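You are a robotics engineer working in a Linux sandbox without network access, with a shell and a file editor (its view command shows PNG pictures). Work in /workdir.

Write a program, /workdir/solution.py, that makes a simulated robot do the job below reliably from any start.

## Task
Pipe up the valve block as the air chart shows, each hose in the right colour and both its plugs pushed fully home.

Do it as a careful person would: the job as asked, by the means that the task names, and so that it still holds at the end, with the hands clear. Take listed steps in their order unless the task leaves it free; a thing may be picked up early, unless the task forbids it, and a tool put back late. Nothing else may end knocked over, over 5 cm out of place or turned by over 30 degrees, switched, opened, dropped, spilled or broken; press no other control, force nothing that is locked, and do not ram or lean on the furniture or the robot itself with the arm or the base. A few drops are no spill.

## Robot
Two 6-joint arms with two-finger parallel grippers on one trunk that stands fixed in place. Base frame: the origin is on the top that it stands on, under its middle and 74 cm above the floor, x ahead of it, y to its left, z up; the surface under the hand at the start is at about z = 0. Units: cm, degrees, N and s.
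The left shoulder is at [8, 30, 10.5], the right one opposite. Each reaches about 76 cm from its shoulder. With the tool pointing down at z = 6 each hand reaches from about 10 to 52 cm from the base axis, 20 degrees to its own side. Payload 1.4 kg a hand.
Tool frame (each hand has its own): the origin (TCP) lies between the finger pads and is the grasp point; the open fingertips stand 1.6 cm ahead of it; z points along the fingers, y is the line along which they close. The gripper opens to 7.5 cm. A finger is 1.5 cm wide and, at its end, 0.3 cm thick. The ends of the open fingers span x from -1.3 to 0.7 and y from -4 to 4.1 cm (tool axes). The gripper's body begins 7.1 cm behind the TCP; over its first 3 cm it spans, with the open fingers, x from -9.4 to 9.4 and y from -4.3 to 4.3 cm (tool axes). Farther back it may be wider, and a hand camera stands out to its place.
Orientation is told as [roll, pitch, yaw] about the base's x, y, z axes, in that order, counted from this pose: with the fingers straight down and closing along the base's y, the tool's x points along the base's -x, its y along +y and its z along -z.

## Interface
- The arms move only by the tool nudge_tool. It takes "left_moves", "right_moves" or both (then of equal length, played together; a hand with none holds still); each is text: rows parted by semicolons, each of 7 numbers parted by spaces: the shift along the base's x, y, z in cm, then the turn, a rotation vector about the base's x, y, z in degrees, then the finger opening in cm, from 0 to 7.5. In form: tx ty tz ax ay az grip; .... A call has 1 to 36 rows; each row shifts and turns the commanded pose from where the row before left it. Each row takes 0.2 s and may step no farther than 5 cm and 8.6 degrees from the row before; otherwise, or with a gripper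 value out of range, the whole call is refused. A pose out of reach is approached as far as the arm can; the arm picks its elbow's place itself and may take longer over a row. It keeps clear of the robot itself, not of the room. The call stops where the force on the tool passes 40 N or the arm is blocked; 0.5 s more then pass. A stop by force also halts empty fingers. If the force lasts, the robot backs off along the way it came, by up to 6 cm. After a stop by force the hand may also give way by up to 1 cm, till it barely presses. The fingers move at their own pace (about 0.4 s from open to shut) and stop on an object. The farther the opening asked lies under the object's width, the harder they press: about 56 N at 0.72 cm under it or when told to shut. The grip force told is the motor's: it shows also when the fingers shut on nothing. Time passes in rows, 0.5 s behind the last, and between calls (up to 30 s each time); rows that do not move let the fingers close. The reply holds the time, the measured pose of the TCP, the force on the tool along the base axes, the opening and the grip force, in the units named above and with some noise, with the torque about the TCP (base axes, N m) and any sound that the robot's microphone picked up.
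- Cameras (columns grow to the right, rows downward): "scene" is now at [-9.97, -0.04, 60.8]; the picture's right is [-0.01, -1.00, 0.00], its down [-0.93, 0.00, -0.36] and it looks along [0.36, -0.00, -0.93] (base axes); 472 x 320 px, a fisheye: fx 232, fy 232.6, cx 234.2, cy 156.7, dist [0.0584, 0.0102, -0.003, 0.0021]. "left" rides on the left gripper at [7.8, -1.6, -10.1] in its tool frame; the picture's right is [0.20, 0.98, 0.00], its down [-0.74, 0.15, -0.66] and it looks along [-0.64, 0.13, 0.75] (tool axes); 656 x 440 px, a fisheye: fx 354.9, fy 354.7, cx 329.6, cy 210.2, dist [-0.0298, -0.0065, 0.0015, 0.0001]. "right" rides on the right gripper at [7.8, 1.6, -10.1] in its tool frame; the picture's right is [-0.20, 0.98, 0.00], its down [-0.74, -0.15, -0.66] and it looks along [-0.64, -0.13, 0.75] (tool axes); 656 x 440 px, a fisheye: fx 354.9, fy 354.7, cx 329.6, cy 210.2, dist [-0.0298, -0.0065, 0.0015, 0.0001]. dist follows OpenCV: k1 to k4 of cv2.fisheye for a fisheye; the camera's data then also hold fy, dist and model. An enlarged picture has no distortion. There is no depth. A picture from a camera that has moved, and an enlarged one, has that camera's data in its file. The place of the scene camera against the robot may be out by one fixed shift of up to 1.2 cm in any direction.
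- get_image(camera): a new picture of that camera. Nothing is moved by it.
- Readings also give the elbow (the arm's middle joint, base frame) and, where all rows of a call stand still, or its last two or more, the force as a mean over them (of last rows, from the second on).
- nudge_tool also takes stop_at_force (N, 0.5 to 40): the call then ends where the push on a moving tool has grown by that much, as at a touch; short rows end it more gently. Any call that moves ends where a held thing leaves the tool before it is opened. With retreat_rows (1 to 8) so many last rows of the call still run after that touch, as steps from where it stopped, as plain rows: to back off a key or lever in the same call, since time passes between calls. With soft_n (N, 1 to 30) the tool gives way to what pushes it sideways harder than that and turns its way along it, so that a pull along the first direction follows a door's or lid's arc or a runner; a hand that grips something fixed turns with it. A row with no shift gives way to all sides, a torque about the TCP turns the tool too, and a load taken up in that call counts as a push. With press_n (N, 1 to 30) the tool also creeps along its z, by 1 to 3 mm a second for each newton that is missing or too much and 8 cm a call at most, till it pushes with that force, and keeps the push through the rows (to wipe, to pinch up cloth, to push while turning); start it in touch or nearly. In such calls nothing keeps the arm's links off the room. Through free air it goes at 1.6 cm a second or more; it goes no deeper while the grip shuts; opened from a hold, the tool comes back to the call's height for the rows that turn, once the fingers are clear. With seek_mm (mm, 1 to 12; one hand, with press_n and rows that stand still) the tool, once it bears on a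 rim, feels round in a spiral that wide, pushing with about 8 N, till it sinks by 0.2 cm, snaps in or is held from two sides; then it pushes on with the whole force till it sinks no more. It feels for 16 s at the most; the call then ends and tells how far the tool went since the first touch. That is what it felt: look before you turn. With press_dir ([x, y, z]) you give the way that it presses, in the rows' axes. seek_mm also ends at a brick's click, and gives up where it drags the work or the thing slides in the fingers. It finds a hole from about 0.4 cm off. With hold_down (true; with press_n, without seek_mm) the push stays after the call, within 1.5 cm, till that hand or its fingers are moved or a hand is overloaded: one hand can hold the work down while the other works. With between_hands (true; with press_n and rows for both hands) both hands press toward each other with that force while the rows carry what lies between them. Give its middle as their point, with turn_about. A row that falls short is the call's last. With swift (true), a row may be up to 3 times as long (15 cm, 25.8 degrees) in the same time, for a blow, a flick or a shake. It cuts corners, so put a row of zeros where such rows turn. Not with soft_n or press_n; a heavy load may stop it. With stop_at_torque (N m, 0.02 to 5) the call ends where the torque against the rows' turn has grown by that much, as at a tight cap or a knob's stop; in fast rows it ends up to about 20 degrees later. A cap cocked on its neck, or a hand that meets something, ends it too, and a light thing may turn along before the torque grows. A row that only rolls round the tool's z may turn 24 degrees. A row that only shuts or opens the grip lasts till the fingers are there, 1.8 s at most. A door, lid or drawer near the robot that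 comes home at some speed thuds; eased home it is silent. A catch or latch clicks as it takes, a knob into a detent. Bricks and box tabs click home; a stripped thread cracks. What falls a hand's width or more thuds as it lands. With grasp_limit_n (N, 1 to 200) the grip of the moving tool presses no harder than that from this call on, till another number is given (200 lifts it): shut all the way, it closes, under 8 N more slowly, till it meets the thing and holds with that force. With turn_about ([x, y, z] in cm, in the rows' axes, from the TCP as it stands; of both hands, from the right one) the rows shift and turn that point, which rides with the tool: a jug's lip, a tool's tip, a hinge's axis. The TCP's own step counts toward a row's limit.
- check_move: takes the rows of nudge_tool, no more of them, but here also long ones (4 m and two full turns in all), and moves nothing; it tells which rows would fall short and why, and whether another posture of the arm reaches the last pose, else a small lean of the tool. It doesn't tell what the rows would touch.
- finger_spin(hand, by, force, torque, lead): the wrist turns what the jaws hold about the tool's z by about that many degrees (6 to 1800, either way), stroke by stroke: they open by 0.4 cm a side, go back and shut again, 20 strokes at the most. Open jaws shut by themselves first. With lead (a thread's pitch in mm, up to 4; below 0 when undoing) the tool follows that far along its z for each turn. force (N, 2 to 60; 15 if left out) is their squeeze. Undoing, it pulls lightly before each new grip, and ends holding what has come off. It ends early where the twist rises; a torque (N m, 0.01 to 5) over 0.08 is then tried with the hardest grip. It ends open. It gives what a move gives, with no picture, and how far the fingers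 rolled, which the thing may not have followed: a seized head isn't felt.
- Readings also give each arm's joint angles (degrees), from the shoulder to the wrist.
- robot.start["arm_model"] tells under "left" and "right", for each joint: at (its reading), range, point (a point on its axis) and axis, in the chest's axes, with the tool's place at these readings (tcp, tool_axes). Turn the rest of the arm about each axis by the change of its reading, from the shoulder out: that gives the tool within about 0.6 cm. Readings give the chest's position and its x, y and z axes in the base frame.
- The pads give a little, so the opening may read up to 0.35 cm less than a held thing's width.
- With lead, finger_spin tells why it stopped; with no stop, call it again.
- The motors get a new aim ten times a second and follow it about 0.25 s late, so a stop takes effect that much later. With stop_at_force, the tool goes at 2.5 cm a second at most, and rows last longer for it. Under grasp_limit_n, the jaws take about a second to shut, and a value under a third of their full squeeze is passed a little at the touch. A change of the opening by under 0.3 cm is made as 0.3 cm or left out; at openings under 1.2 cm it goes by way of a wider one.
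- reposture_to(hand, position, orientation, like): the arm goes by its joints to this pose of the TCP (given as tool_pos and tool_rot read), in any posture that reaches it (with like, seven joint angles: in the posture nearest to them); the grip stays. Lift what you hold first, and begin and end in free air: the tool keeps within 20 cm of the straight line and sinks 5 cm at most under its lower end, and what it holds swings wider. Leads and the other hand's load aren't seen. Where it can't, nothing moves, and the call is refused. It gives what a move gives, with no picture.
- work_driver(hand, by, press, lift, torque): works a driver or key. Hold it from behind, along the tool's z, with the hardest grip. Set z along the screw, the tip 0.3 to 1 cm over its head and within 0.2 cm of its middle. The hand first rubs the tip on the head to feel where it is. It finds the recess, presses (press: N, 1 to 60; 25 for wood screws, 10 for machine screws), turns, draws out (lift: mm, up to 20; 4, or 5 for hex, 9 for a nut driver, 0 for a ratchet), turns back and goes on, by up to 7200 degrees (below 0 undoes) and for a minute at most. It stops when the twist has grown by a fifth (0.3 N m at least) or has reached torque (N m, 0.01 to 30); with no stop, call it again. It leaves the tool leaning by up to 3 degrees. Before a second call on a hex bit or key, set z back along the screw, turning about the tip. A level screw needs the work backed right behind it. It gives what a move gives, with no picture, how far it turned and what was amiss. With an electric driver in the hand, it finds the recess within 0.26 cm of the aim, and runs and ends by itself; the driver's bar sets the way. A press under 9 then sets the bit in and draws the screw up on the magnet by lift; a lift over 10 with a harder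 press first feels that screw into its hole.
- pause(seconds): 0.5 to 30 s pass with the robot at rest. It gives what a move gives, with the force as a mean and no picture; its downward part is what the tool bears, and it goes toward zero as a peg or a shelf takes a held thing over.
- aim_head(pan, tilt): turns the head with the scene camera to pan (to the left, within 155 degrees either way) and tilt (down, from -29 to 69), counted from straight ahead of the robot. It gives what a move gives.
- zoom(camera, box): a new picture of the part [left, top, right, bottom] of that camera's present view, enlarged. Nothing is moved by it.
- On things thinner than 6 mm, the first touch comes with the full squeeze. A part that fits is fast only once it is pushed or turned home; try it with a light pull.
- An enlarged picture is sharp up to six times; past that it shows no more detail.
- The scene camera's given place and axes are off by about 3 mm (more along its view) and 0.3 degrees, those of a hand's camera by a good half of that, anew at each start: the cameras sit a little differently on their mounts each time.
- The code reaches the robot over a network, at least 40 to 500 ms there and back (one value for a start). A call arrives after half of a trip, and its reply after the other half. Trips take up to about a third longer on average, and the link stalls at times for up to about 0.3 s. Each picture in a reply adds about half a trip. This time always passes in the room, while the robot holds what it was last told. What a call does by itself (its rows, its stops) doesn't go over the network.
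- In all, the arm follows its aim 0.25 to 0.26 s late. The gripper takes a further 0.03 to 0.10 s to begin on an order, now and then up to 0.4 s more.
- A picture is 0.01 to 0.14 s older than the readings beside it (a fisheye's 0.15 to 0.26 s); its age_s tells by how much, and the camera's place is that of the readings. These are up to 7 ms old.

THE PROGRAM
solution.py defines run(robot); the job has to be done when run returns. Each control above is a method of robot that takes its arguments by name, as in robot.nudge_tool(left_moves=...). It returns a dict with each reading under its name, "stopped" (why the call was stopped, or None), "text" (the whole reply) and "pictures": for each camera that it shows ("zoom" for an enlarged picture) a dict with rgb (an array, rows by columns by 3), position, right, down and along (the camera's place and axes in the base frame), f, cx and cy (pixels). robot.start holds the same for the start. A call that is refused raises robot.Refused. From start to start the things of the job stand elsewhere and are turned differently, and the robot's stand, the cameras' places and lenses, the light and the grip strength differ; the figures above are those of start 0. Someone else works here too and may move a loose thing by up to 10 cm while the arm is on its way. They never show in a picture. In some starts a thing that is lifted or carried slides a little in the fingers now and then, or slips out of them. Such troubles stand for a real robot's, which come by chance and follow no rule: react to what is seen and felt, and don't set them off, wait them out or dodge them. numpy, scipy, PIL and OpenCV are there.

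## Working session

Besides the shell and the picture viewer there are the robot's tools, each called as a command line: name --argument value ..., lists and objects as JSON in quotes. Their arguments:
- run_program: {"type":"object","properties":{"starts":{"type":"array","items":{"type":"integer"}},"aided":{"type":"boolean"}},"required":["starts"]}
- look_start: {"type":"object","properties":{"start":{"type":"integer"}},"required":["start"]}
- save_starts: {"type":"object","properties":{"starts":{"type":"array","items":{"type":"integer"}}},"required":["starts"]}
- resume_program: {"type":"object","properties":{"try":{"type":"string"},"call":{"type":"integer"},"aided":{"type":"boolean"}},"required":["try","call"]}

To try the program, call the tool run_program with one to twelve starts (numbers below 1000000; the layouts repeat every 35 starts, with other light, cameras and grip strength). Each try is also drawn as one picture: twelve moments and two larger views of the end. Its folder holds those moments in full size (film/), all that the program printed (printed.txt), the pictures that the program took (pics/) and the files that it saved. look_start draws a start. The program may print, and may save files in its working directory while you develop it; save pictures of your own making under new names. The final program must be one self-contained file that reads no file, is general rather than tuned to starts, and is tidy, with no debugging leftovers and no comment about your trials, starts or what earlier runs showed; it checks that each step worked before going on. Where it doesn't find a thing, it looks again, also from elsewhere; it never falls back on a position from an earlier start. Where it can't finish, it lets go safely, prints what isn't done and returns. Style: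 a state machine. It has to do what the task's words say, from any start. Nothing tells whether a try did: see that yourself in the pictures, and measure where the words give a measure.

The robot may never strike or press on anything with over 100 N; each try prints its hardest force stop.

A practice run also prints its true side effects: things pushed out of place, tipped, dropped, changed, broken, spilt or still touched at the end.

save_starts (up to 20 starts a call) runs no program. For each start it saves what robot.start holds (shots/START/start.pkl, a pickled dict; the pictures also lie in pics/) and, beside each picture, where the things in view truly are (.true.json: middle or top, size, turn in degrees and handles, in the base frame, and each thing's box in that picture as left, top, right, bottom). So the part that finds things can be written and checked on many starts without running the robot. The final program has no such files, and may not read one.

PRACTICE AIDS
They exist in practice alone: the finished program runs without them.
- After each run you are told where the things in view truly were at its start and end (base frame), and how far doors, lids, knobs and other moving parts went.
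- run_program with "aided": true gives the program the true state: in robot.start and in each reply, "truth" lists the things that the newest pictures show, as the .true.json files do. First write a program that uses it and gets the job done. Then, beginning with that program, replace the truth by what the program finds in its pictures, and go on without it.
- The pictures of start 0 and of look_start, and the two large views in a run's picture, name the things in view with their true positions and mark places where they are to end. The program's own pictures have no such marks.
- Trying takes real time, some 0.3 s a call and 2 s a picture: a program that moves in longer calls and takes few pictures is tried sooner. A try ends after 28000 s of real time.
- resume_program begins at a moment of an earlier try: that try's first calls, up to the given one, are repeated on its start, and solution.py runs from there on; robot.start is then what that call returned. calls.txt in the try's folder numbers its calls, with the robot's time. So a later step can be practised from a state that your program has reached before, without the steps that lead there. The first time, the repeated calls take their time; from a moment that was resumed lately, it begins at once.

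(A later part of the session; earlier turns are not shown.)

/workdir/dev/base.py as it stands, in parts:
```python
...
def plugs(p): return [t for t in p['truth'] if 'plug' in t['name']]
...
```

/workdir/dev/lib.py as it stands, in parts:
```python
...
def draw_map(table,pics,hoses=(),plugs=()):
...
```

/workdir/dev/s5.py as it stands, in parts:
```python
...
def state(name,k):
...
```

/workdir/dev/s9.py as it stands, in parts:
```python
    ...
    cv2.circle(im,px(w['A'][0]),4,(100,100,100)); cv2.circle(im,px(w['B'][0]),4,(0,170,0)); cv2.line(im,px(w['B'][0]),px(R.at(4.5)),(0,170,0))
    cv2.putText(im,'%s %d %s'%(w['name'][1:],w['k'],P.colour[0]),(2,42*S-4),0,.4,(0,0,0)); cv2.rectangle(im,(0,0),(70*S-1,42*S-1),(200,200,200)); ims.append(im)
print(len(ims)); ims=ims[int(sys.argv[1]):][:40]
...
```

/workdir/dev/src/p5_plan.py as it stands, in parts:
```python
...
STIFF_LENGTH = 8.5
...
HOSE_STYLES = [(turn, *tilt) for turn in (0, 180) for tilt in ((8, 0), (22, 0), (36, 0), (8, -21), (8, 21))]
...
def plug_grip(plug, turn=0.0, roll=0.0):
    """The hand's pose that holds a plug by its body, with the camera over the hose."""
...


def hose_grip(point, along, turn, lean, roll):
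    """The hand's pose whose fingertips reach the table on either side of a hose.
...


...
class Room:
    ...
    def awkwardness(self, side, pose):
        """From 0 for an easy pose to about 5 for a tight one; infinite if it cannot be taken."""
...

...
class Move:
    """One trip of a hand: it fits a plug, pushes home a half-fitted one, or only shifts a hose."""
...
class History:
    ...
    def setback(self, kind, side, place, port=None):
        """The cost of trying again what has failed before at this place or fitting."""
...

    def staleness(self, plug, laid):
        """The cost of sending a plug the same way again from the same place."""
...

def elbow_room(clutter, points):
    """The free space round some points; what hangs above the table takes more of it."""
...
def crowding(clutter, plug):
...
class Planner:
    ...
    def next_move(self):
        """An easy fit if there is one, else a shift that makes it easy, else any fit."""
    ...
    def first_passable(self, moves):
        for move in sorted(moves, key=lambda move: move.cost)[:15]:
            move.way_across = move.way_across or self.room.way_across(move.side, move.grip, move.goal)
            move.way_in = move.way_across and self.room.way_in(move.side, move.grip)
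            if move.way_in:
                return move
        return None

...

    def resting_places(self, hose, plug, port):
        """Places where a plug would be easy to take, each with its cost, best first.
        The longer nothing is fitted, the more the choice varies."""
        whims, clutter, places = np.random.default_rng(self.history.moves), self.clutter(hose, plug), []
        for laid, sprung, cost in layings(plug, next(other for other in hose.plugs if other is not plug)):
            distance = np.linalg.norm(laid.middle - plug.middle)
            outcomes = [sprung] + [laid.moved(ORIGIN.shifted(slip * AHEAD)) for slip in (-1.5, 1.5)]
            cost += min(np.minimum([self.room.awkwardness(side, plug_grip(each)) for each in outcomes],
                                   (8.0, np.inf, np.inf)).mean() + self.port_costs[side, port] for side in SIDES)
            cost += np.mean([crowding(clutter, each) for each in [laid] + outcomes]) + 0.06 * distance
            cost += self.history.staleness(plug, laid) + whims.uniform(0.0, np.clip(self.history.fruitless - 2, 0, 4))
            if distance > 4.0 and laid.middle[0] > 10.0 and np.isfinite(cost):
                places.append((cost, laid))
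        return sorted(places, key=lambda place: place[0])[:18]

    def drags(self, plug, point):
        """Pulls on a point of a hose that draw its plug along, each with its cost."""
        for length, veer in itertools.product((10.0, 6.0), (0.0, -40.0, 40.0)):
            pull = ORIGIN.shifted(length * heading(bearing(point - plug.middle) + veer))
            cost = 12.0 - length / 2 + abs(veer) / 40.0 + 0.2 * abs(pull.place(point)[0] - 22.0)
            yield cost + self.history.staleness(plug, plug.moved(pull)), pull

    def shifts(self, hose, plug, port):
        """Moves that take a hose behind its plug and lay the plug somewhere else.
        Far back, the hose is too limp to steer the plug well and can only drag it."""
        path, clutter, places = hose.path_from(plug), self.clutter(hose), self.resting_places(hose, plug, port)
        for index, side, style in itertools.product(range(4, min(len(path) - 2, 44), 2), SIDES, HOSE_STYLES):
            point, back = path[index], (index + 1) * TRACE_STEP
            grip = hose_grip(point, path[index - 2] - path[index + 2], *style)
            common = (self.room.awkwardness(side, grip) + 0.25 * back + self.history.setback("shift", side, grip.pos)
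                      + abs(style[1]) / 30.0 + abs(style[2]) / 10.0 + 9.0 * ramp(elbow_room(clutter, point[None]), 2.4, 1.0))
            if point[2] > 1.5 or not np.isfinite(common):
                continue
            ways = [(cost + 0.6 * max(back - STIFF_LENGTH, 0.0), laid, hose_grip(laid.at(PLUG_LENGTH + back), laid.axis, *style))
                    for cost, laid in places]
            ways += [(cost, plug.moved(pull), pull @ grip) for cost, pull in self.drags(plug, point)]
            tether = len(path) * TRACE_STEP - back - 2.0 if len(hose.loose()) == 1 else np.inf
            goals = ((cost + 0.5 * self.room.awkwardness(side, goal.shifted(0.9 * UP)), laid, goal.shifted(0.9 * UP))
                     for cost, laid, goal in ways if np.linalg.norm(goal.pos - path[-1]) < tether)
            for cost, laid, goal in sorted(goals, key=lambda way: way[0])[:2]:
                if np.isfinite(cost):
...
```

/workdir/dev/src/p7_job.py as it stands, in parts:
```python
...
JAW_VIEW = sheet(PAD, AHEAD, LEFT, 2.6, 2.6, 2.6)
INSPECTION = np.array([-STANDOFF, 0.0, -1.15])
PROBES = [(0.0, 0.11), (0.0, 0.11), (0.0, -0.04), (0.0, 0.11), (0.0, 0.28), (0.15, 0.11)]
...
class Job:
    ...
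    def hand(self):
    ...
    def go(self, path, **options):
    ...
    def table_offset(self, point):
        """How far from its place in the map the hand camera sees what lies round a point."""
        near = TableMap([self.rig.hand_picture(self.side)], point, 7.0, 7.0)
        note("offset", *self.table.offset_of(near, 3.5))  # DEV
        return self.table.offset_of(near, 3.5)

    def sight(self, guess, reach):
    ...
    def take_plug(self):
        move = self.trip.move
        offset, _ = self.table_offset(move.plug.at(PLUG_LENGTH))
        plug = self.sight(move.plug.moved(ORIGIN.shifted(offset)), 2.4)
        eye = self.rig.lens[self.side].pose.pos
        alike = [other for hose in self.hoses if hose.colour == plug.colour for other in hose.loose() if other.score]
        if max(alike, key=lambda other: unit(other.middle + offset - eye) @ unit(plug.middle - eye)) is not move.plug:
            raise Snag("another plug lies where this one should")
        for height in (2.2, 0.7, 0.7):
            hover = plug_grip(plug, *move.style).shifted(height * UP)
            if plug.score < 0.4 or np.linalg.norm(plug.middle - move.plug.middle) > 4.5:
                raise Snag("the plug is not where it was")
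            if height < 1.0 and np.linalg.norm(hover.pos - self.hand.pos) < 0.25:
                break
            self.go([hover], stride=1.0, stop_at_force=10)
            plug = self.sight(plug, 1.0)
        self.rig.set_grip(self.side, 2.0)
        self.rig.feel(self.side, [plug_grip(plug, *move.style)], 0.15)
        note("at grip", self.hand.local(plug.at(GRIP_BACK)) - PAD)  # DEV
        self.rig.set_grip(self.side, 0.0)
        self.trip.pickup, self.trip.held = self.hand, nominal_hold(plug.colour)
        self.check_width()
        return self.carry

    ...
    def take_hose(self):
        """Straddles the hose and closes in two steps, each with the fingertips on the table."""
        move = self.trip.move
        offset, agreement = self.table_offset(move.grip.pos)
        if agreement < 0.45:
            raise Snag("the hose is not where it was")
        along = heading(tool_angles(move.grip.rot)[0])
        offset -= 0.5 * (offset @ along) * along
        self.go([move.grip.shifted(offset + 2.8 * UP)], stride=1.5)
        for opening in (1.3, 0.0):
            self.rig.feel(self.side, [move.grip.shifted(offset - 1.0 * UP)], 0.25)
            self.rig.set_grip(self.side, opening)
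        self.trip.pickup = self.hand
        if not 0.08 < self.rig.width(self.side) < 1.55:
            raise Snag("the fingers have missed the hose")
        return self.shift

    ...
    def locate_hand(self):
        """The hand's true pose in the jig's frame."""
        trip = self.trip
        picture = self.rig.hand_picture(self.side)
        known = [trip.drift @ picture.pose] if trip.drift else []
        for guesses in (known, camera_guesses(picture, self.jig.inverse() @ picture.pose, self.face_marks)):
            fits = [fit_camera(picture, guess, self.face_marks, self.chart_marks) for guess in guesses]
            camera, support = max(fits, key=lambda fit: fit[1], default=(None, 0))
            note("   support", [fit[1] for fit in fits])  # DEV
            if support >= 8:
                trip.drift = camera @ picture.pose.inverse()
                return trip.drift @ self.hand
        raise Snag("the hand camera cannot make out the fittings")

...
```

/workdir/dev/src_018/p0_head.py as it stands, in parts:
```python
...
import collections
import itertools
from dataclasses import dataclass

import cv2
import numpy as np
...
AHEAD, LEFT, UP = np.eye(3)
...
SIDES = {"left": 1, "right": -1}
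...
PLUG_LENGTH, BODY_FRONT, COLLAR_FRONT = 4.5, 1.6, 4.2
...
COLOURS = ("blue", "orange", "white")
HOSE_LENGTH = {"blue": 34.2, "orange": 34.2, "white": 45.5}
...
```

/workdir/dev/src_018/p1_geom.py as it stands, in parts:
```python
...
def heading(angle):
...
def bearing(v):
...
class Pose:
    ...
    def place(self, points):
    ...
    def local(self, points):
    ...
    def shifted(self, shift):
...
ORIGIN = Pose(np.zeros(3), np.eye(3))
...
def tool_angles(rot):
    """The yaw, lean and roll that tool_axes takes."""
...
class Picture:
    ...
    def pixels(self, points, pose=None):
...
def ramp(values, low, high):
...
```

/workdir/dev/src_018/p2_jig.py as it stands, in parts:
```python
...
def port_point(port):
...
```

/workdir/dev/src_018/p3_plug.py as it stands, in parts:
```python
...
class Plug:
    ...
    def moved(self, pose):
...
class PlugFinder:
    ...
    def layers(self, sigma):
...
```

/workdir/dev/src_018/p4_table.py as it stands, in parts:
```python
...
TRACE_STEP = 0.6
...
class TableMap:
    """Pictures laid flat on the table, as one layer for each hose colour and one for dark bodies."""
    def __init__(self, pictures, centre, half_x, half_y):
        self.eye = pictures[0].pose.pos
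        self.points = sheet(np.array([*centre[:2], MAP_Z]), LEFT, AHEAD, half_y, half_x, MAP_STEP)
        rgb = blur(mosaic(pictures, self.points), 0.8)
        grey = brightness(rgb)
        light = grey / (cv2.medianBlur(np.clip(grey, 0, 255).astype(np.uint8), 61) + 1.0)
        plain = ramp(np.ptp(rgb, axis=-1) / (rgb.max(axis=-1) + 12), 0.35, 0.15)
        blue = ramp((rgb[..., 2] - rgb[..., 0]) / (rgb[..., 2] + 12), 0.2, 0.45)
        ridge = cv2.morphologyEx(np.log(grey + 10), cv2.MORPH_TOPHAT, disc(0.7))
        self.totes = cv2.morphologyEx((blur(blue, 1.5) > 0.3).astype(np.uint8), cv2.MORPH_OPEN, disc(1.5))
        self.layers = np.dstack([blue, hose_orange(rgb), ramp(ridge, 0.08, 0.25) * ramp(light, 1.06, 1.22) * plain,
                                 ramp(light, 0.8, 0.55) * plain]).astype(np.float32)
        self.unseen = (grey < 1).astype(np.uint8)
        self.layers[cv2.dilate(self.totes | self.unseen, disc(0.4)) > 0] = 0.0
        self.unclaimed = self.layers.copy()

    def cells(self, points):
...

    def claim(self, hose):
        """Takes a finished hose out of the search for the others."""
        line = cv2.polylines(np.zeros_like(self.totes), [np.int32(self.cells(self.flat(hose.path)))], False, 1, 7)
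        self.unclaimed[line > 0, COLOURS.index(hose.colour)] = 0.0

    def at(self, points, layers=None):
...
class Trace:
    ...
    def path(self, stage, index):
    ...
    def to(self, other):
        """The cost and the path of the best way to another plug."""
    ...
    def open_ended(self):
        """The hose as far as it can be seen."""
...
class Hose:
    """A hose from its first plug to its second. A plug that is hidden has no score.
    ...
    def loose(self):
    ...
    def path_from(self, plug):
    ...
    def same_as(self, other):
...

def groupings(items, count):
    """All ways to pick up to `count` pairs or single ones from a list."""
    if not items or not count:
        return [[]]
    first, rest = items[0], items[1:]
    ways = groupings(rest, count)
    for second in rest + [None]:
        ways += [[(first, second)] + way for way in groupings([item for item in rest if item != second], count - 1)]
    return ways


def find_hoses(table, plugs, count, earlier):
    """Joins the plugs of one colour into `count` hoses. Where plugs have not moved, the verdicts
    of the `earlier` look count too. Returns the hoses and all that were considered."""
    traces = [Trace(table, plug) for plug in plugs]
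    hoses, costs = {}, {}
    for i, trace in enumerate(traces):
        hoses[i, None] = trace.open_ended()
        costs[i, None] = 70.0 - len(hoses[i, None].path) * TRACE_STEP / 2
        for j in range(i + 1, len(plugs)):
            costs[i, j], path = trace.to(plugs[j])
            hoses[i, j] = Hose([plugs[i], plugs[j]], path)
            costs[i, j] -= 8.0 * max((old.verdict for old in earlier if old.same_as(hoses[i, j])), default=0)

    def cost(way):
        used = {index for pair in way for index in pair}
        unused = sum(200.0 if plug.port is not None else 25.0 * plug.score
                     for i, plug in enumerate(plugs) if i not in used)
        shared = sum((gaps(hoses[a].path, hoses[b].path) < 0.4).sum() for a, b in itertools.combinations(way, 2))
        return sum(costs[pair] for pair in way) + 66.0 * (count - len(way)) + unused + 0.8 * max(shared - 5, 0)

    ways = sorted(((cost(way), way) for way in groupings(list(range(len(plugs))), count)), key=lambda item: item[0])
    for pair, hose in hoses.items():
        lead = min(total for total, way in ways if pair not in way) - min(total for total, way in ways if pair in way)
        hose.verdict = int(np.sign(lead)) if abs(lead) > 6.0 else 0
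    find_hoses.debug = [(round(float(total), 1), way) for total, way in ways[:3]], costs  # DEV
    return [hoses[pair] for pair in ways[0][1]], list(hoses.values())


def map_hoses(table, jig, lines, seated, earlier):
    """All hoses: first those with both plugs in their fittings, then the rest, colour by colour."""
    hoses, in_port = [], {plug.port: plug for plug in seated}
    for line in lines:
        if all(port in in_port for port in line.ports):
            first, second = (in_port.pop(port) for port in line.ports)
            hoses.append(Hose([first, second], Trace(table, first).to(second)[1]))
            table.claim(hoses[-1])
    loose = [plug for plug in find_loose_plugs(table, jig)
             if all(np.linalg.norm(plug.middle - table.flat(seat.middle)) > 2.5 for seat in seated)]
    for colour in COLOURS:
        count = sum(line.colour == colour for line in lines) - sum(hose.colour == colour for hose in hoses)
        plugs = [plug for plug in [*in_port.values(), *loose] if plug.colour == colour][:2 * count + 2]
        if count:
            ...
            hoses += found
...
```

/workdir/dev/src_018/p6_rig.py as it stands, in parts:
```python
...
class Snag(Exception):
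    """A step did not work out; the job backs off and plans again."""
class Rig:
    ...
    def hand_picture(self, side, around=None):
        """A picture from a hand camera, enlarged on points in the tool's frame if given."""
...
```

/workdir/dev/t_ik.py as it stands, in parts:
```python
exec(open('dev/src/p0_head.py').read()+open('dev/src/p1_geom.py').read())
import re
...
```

View /workdir/pics/m.png

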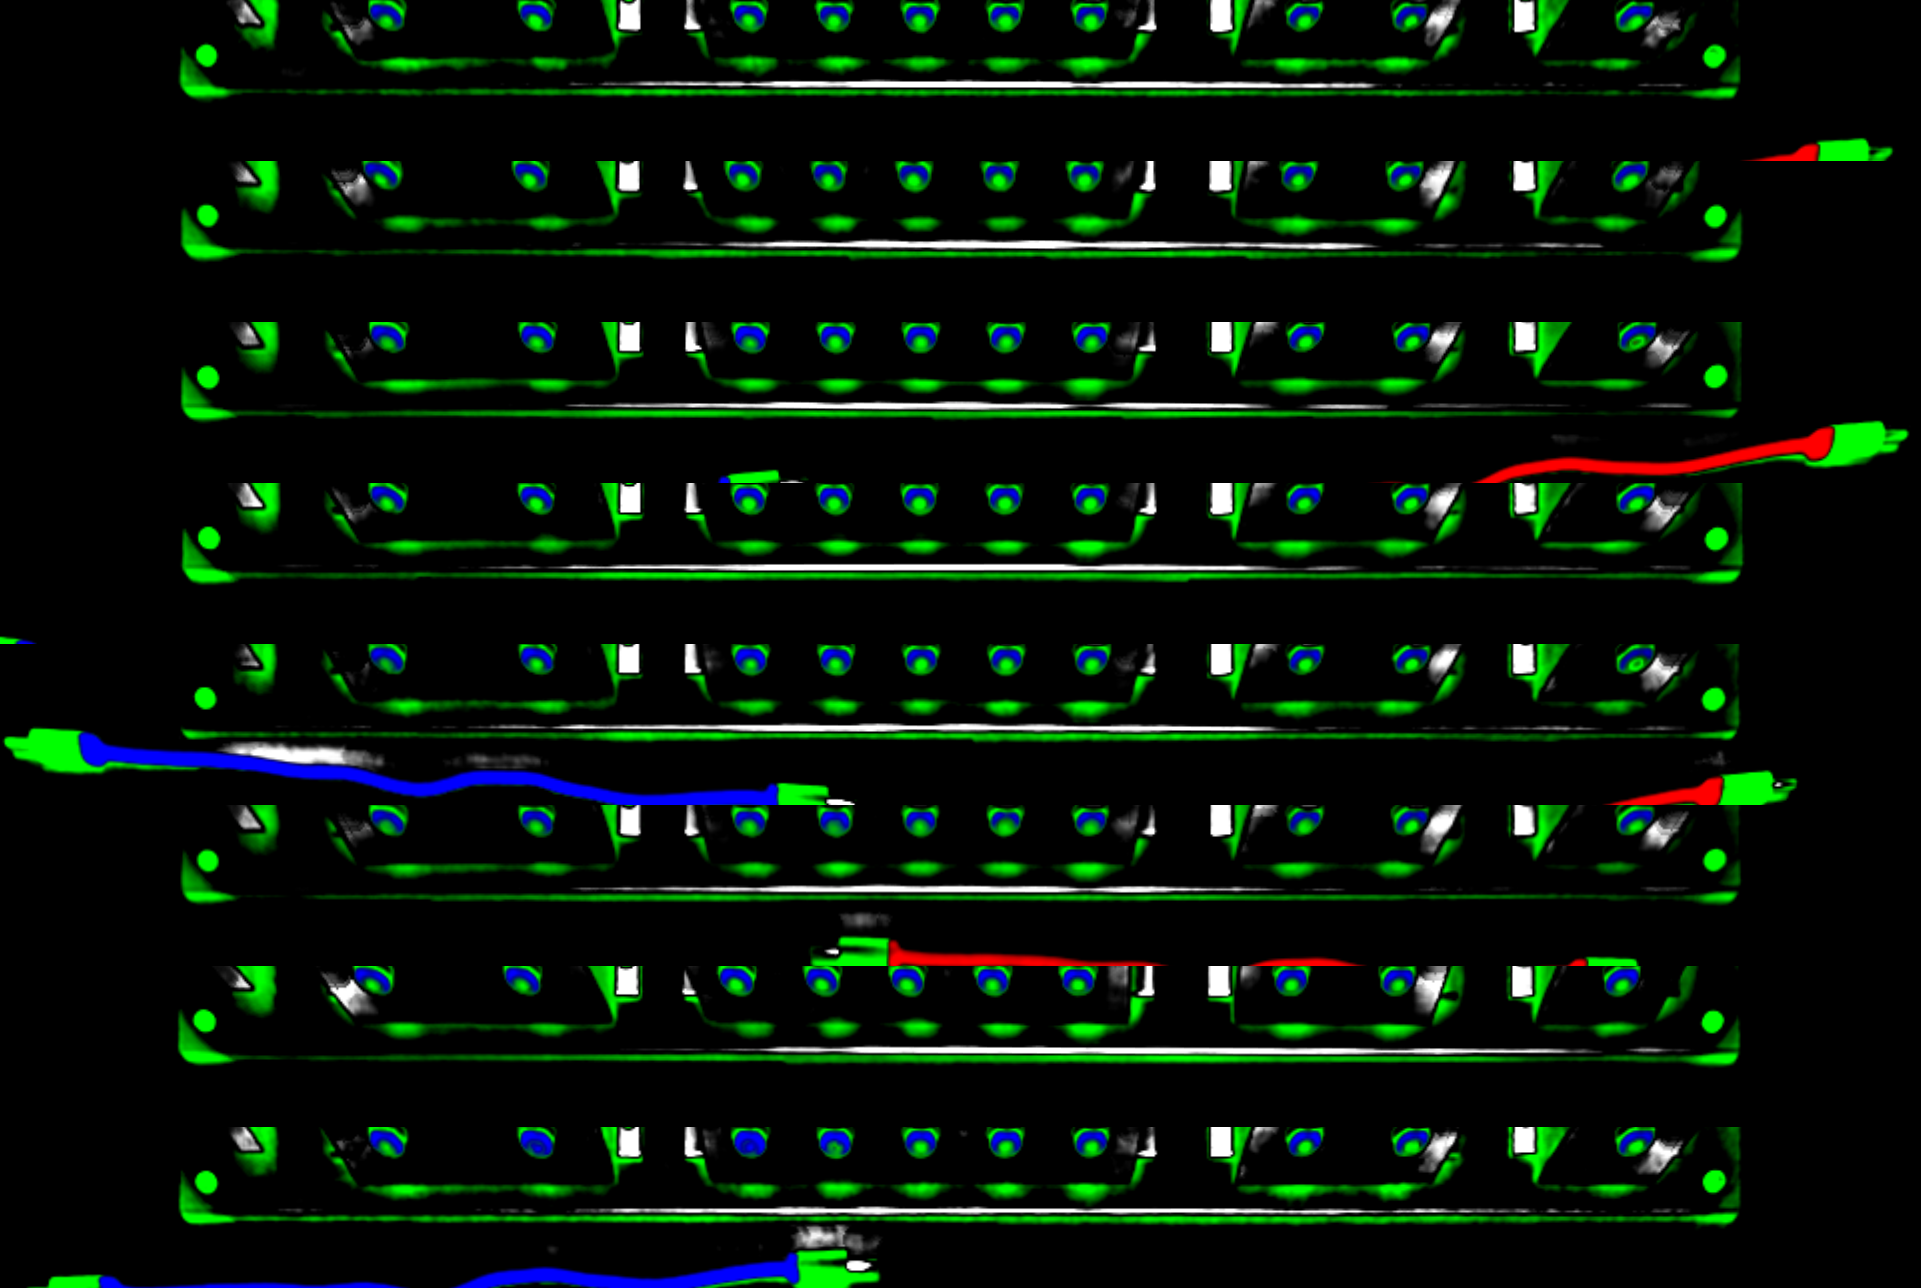

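```bash
cd /workdir/dev; python - <<'E'
p='src/p4_table.py'; s=open(p).read()
s=s.replace('''        self.unclaimed = self.layers.copy()
''','''        self.unclaimed = np.pad(self.layers[1:-1, 1:-1], ((1, 1), (1, 1), (0, 0)))
''')
s=s.replace('''    def claim(self, hose):
''','''    def claim_jig(self, jig):
        """Takes the blocks and the bright edge of their plate out of the search for hoses."""
        x, y, _ = np.moveaxis(jig.local(self.points), -1, 0)
        self.unclaimed[(np.abs(y + 2.0) < 40.0) & (x > 2.0)] = 0.0
        self.unclaimed[(np.abs(y + 2.0) < 40.0) & (np.abs(x + 0.2) < 0.3), COLOURS.index("white")] = 0.0

    def claim(self, hose):
''')
s=s.replace('''def groupings(''','''def folded(first, second):
    """The cost and the path of a hose whose two visible parts meet in a sharp fold."""
    gap = np.linalg.norm(first.path[:, None, :2] - second.path[:, :2], axis=-1)
    length = TRACE_STEP * np.indices(gap.shape).sum(axis=0) + gap
    costs = 48.0 + 3.0 * gap + ((length + 2.0 - HOSE_LENGTH[first.colour]) / 2.5) ** 2
    i, j = np.unravel_index(costs.argmin(), costs.shape)
    return costs[i, j], np.vstack([first.path[:i + 1], second.path[j::-1]])


def groupings(''')
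s=s.replace('''    hoses, costs = {}, {}
    for i, trace in enumerate(traces):
        hoses[i, None] = trace.open_ended()
        costs[i, None] = 70.0 - len(hoses[i, None].path) * TRACE_STEP / 2
        for j in range(i + 1, len(plugs)):
            costs[i, j], path = trace.to(plugs[j])
            hoses[i, j] = Hose([plugs[i], plugs[j]], path)
            costs[i, j] -= 8.0 * max((old.verdict for old in earlier if old.same_as(hoses[i, j])), default=0)
''','''    hoses = {(i, None): trace.open_ended() for i, trace in enumerate(traces)}
    costs = {pair: 70.0 - len(hose.path) * TRACE_STEP / 2 for pair, hose in hoses.items()}
    for i, j in itertools.combinations(range(len(plugs)), 2):
        costs[i, j], path = min(traces[i].to(plugs[j]), folded(hoses[i, None], hoses[j, None]), key=lambda way: way[0])
        hoses[i, j] = Hose([plugs[i], plugs[j]], path)
        costs[i, j] -= 8.0 * max((old.verdict for old in earlier if old.same_as(hoses[i, j])), default=0)
''')
s=s.replace('''    hoses, in_port = [], {plug.port: plug for plug in seated}
''','''    hoses, in_port = [], {plug.port: plug for plug in seated}
    table.claim_jig(jig)
''')
open(p,'w').write(s)
p='src/p7_job.py'; s=open(p).read()
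s=s.replace('''INSPECTION =''','''JAW_SHAPES = [[(x, sign * y, z) for x, z, outer in ((0.6, 1.6, 1.7), (0.6, -4.6, 3.8), (-9.4, -5.3, 3.8))
               for y in (1.5, outer)] for sign in (-1, 1)] + [
    list(itertools.product((-0.4, -9.4), (-4.3, 4.3), (-5.7, -8.0)))]
INSPECTION =''')
s=s.replace('''        near = TableMap([self.rig.hand_picture(self.side)], point, 7.0, 7.0)
''','''        picture = self.rig.hand_picture(self.side)
        for shape in JAW_SHAPES:
            cv2.fillConvexPoly(picture.rgb, cv2.convexHull(np.int32(picture.pixels(self.hand.place(shape)))), 0)
        near = TableMap([picture], point, 7.0, 7.0)
''')
s=s.replace("if agreement < 0.45:","if agreement < 0.48:")
s=s.replace('''        for height in (2.2, 0.7, 0.7):
            hover = plug_grip(plug, *move.style).shifted(height * UP)
            if plug.score < 0.4 or np.linalg.norm(plug.middle - move.plug.middle) > 4.5:
                raise Snag("the plug is not where it was")
            if height < 1.0 and np.linalg.norm(hover.pos - self.hand.pos) < 0.25:
                break
            self.go([hover], stride=1.0, stop_at_force=10)
            plug = self.sight(plug, 1.0)
''','''        if plug.score < 0.4 or np.linalg.norm(plug.middle - move.plug.middle) > 4.5:
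            raise Snag("the plug is not where it was")
        for height in (2.2, 0.7, 0.7):
            hover = plug_grip(plug, *move.style).shifted(height * UP)
            if height < 1.0 and np.linalg.norm(hover.pos - self.hand.pos) < 0.25:
                break
            self.go([hover], stride=1.0, stop_at_force=10)
            closer = self.sight(plug, 1.0)
            if closer.score < 0.25:
                raise Snag("the plug has gone out of sight")
            plug = closer if closer.score > 0.4 else plug
''')
open(p,'w').write(s)
E
cat > m3.py <<'E'
from s5 import *
ims=[]
for name,k in eval(sys.argv[1]):
    pl,t,P,H=state(name,k); im=draw_map(t,P,H,[p for h in H for p in h.plugs]); m=pl.next_move()
    px=lambda p:(int(im.shape[1]-1-t.cells(p)[0]),int(im.shape[0]-1-t.cells(p)[1]))
    if m:
        cv2.circle(im,px(m.grip.pos),9,(255,255,255),2); cv2.arrowedLine(im,px(m.grip.pos),px(m.goal.pos),(255,255,255),2,tipLength=.1)
        if m.laid: cv2.line(im,px(m.laid.at(0)),px(m.laid.at(4.5)),(0,0,0),4)
    im=im[:,200:1080].copy(); cv2.putText(im,'%s %d %s'%(name,k,'%s %s %.1f %s'%(m.kind,m.side,m.cost,tool_angles(m.grip.rot).round()) if m else None),(5,im.shape[0]-10),0,0.7,(255,255,0),2); ims.append(im)
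if len(ims)%2: ims.append(ims[0]*0)
cv2.imwrite('/workdir/pics/m.png',np.vstack([np.hstack(ims[i:i+2]) for i in range(0,len(ims),2)])[...,::-1])
E
python m3.py "[('018_start49',11),('018_start49',10)]+[('018_start18',k) for k in (26,30,32,34,44)]+[('018_start51',31)]"
```

```text
(no output)
```

View /workdir/pics/m.png

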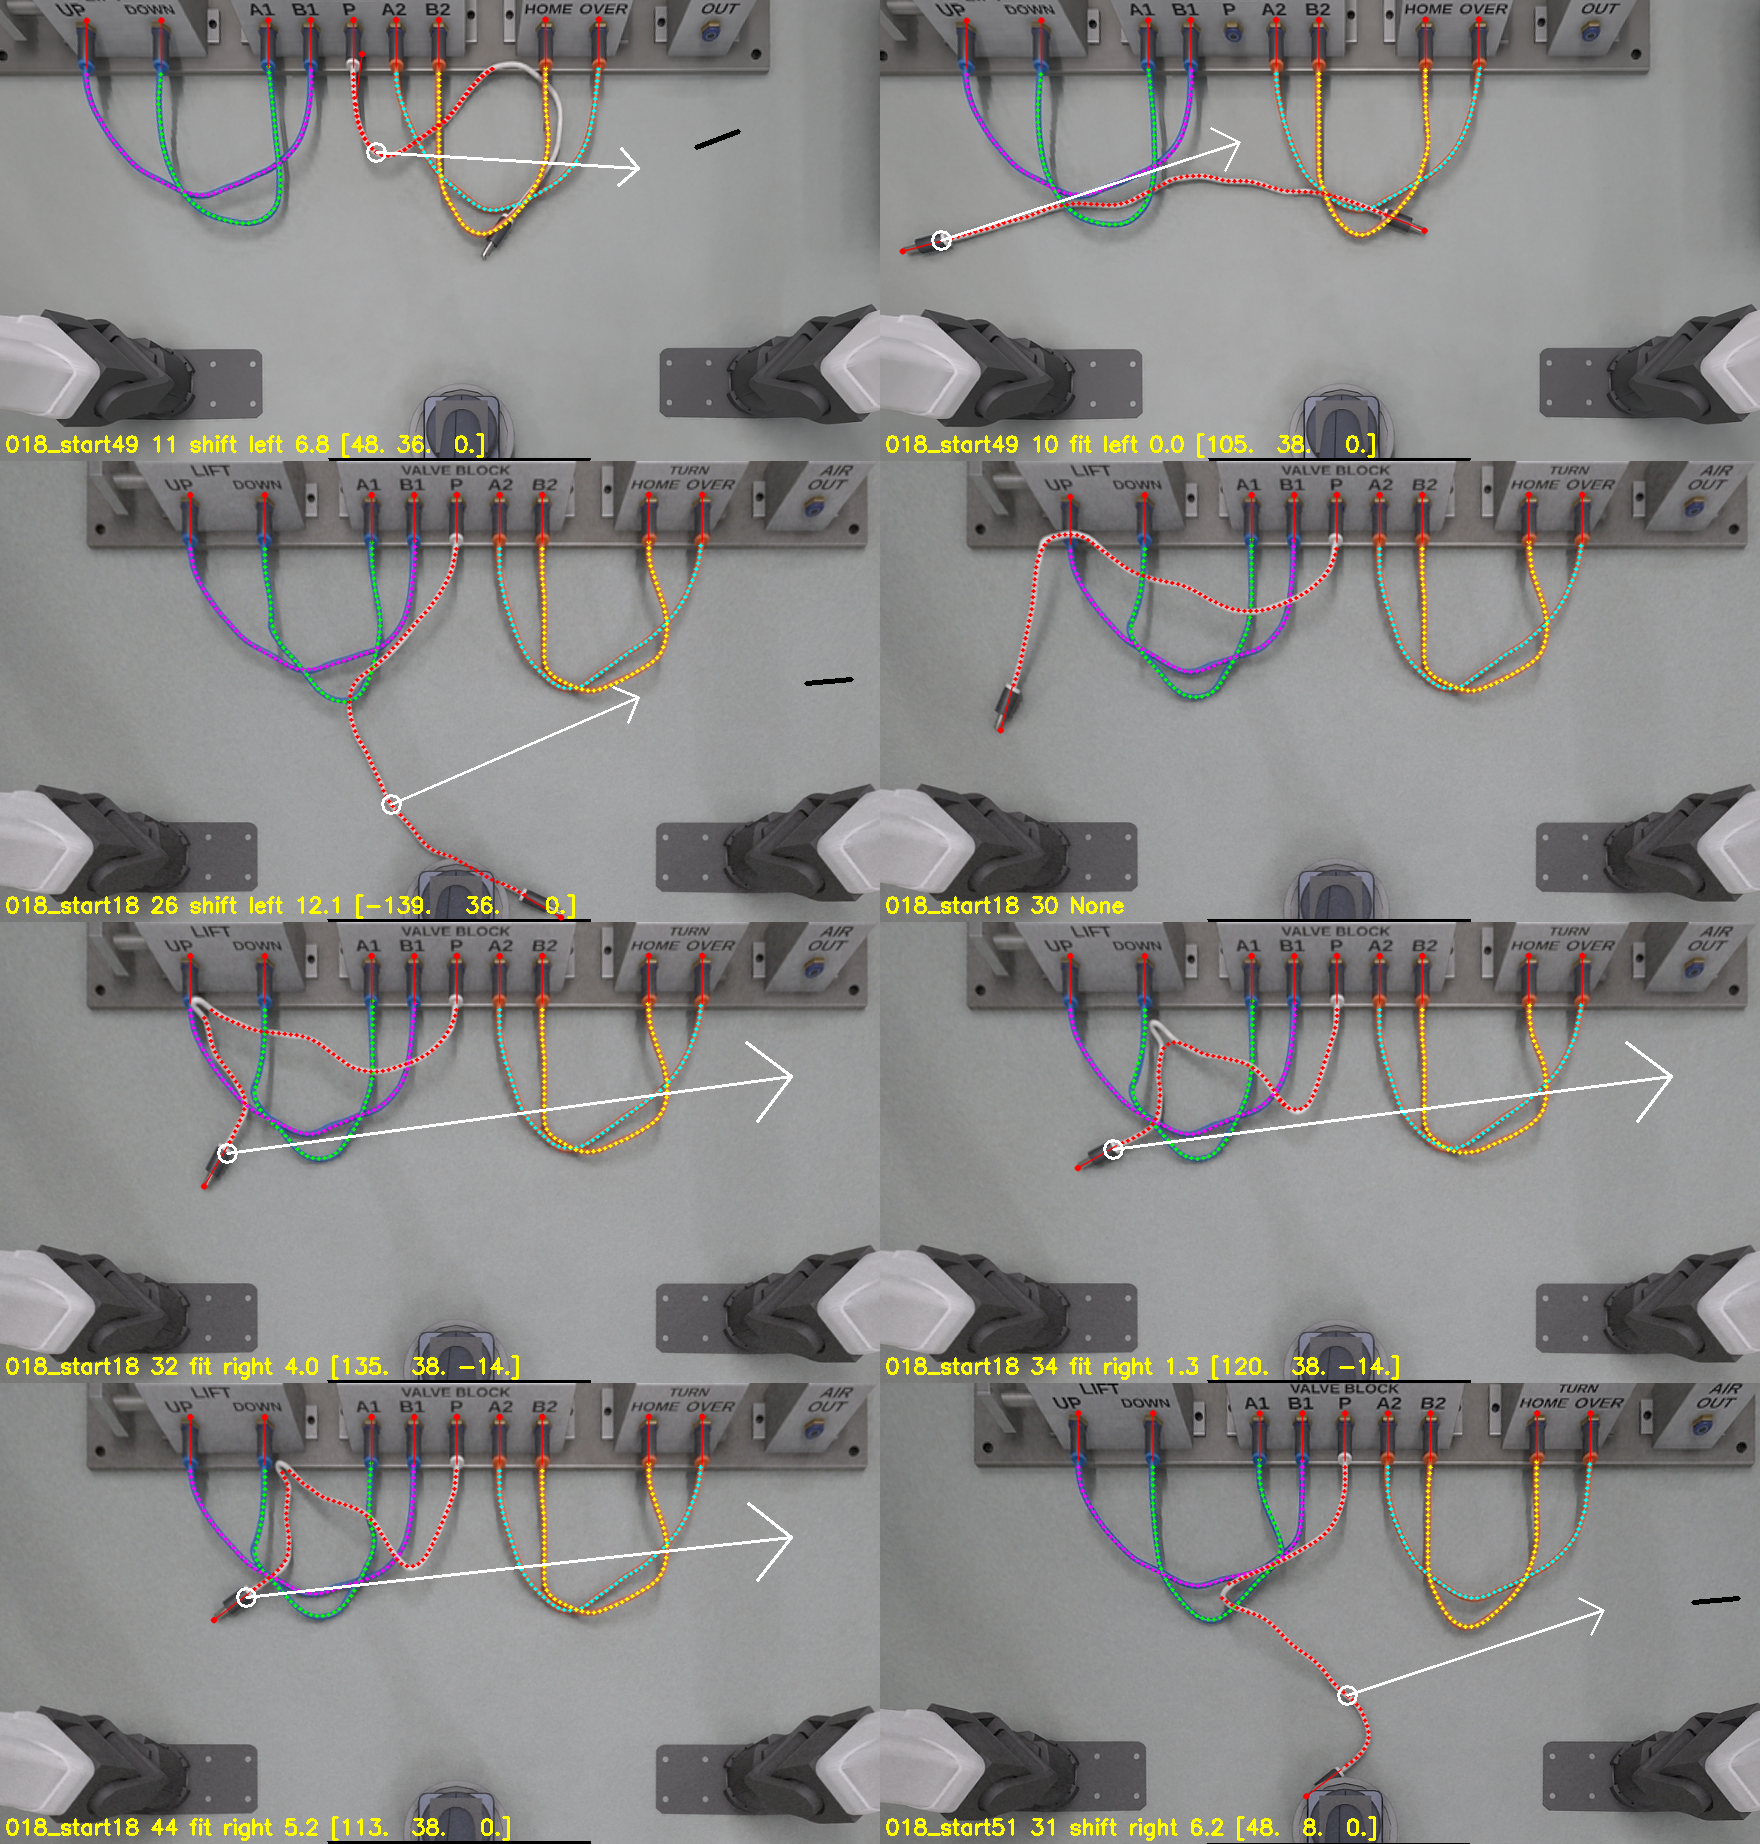

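```bash
cd /workdir/dev; python - <<'E'
p='src/p4_table.py'; s=open(p).read()
s=s.replace('''    costs = 48.0 + 3.0 * gap + ((length + 2.0 - HOSE_LENGTH[first.colour]) / 2.5) ** 2
''','''    shared = np.cumsum(np.cumsum(gap < 0.5, axis=0), axis=1)
    costs = 48.0 + 3.0 * gap + 2.0 * shared + ((length + 2.0 - HOSE_LENGTH[first.colour]) / 2.5) ** 2
''')
open(p,'w').write(s)
p='src/p5_plan.py'; s=open(p).read()
a=s.index("    def resting_places(")
s=s[:a]+'''    def resting_places(self, hose, plug, port):
        """Places where a plug would be easy to take, or else nearer to its fitting; each with its cost.
        The longer nothing is fitted, the more the choice varies."""
        whims, clutter = np.random.default_rng(self.history.moves), self.clutter(hose, plug)
        for laid, sprung, cost in layings(plug, next(other for other in hose.plugs if other is not plug)):
            distance = np.linalg.norm(laid.middle - plug.middle)
            if distance < 4.0 or min(laid.middle[0], sprung.middle[0]) < 6.0:
                continue
            outcomes = [sprung] + [laid.moved(ORIGIN.shifted(slip * AHEAD)) for slip in (-1.5, 1.5)]
            eases = [np.minimum([self.room.awkwardness(side, plug_grip(each)) for each in outcomes],
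                                (8.0, np.inf, np.inf)).mean() + self.port_costs[side, port] for side in SIDES]
            cost += min(*eases, 7.0 + 0.2 * np.linalg.norm(self.room.jig.local(laid.middle) - port_point(port)))
            cost += np.mean([crowding(clutter, each) for each in [laid] + outcomes]) + 0.06 * distance
            cost += self.history.staleness(plug, laid) + whims.uniform(0.0, np.clip(self.history.fruitless - 2, 0, 4))
            yield cost, laid

    def lays(self, places, back, style):
        """Goals that steer a plug to its places. Far back, the hose is too limp to do that well."""
        for cost, laid in places:
            goal = hose_grip(laid.at(PLUG_LENGTH + back), laid.axis, *style)
            yield cost + 0.6 * max(back - STIFF_LENGTH, 0.0), laid, goal

    def drags(self, plug, grip):
        """Goals that only draw a plug along behind the hand."""
        for length, veer in itertools.product((10.0, 6.0), (0.0, -40.0, 40.0)):
            pull = ORIGIN.shifted(length * heading(bearing(grip.pos - plug.middle) + veer))
            laid, goal = plug.moved(pull), pull @ grip
            cost = 13.0 - length / 2 + abs(veer) / 40.0 + 0.2 * abs(goal.pos[0] - 22.0)
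            yield cost + self.history.staleness(plug, laid), laid, goal

    def shifts(self, hose, plug, port):
        """Moves that take a hose behind its plug and lay the plug somewhere else."""
        path, clutter = hose.path_from(plug), self.clutter(hose)
        places = sorted(self.resting_places(hose, plug, port), key=first_item)
        for index, side, style in itertools.product(range(4, min(len(path) - 2, 44), 2), SIDES, HOSE_STYLES):
            rest = (len(path) - index) * TRACE_STEP
            back = max((index + 1) * TRACE_STEP, HOSE_LENGTH[plug.colour] - rest)
            grip = hose_grip(path[index], path[index - 2] - path[index + 2], *style)
            common = (self.room.awkwardness(side, grip) + self.history.setback("shift", side, grip.pos) + 0.25 * back
                      + style[1] / 30.0 + abs(style[2]) / 10.0 + 9.0 * ramp(elbow_room(clutter, path[[index]]), 2.4, 1.0))
            if path[index, 2] > 1.5 or not np.isfinite(common):
                continue
            tether = rest - 2.5 if len(hose.loose()) == 1 else np.inf
            ways = heapq.merge(self.lays(places, back, style), sorted(self.drags(plug, grip), key=first_item),
                               key=first_item)
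            moves = (Move("shift", common + cost, side, plug, grip, goal.shifted(0.9 * UP), laid=laid)
                     for cost, laid, goal in ways
                     if np.linalg.norm(goal.pos - path[-1]) < tether and self.room.awkwardness(side, goal) < 3.0)
            yield from itertools.islice(moves, 2)
'''
s=s.replace("[:15]:\n            move.way_across","[:40]:\n            move.way_across")
open(p,'w').write(s)
p='src/p0_head.py'; s=open(p).read()
s=s.replace("import itertools\n","import heapq\nimport itertools\n").replace("from dataclasses import dataclass\n","from dataclasses import dataclass\nfrom operator import itemgetter\n")
open(p,'w').write(s)
import glob
for p in glob.glob('src/*.py'):
    s=open(p).read()
    s=s.replace("key=first_item","key=itemgetter(0)").replace("key=lambda way: way[0]","key=itemgetter(0)").replace("key=lambda item: item[0]","key=itemgetter(0)").replace("key=lambda fit: fit[1]","key=itemgetter(1)")
    open(p,'w').write(s)
E
time python m3.py "[('018_start49',11),('018_start49',10)]+[('018_start18',k) for k in (28,29,30,32,34,44)]"
```

```text
real	0m18.134s
user	0m18.051s
sys	0m0.299s
```

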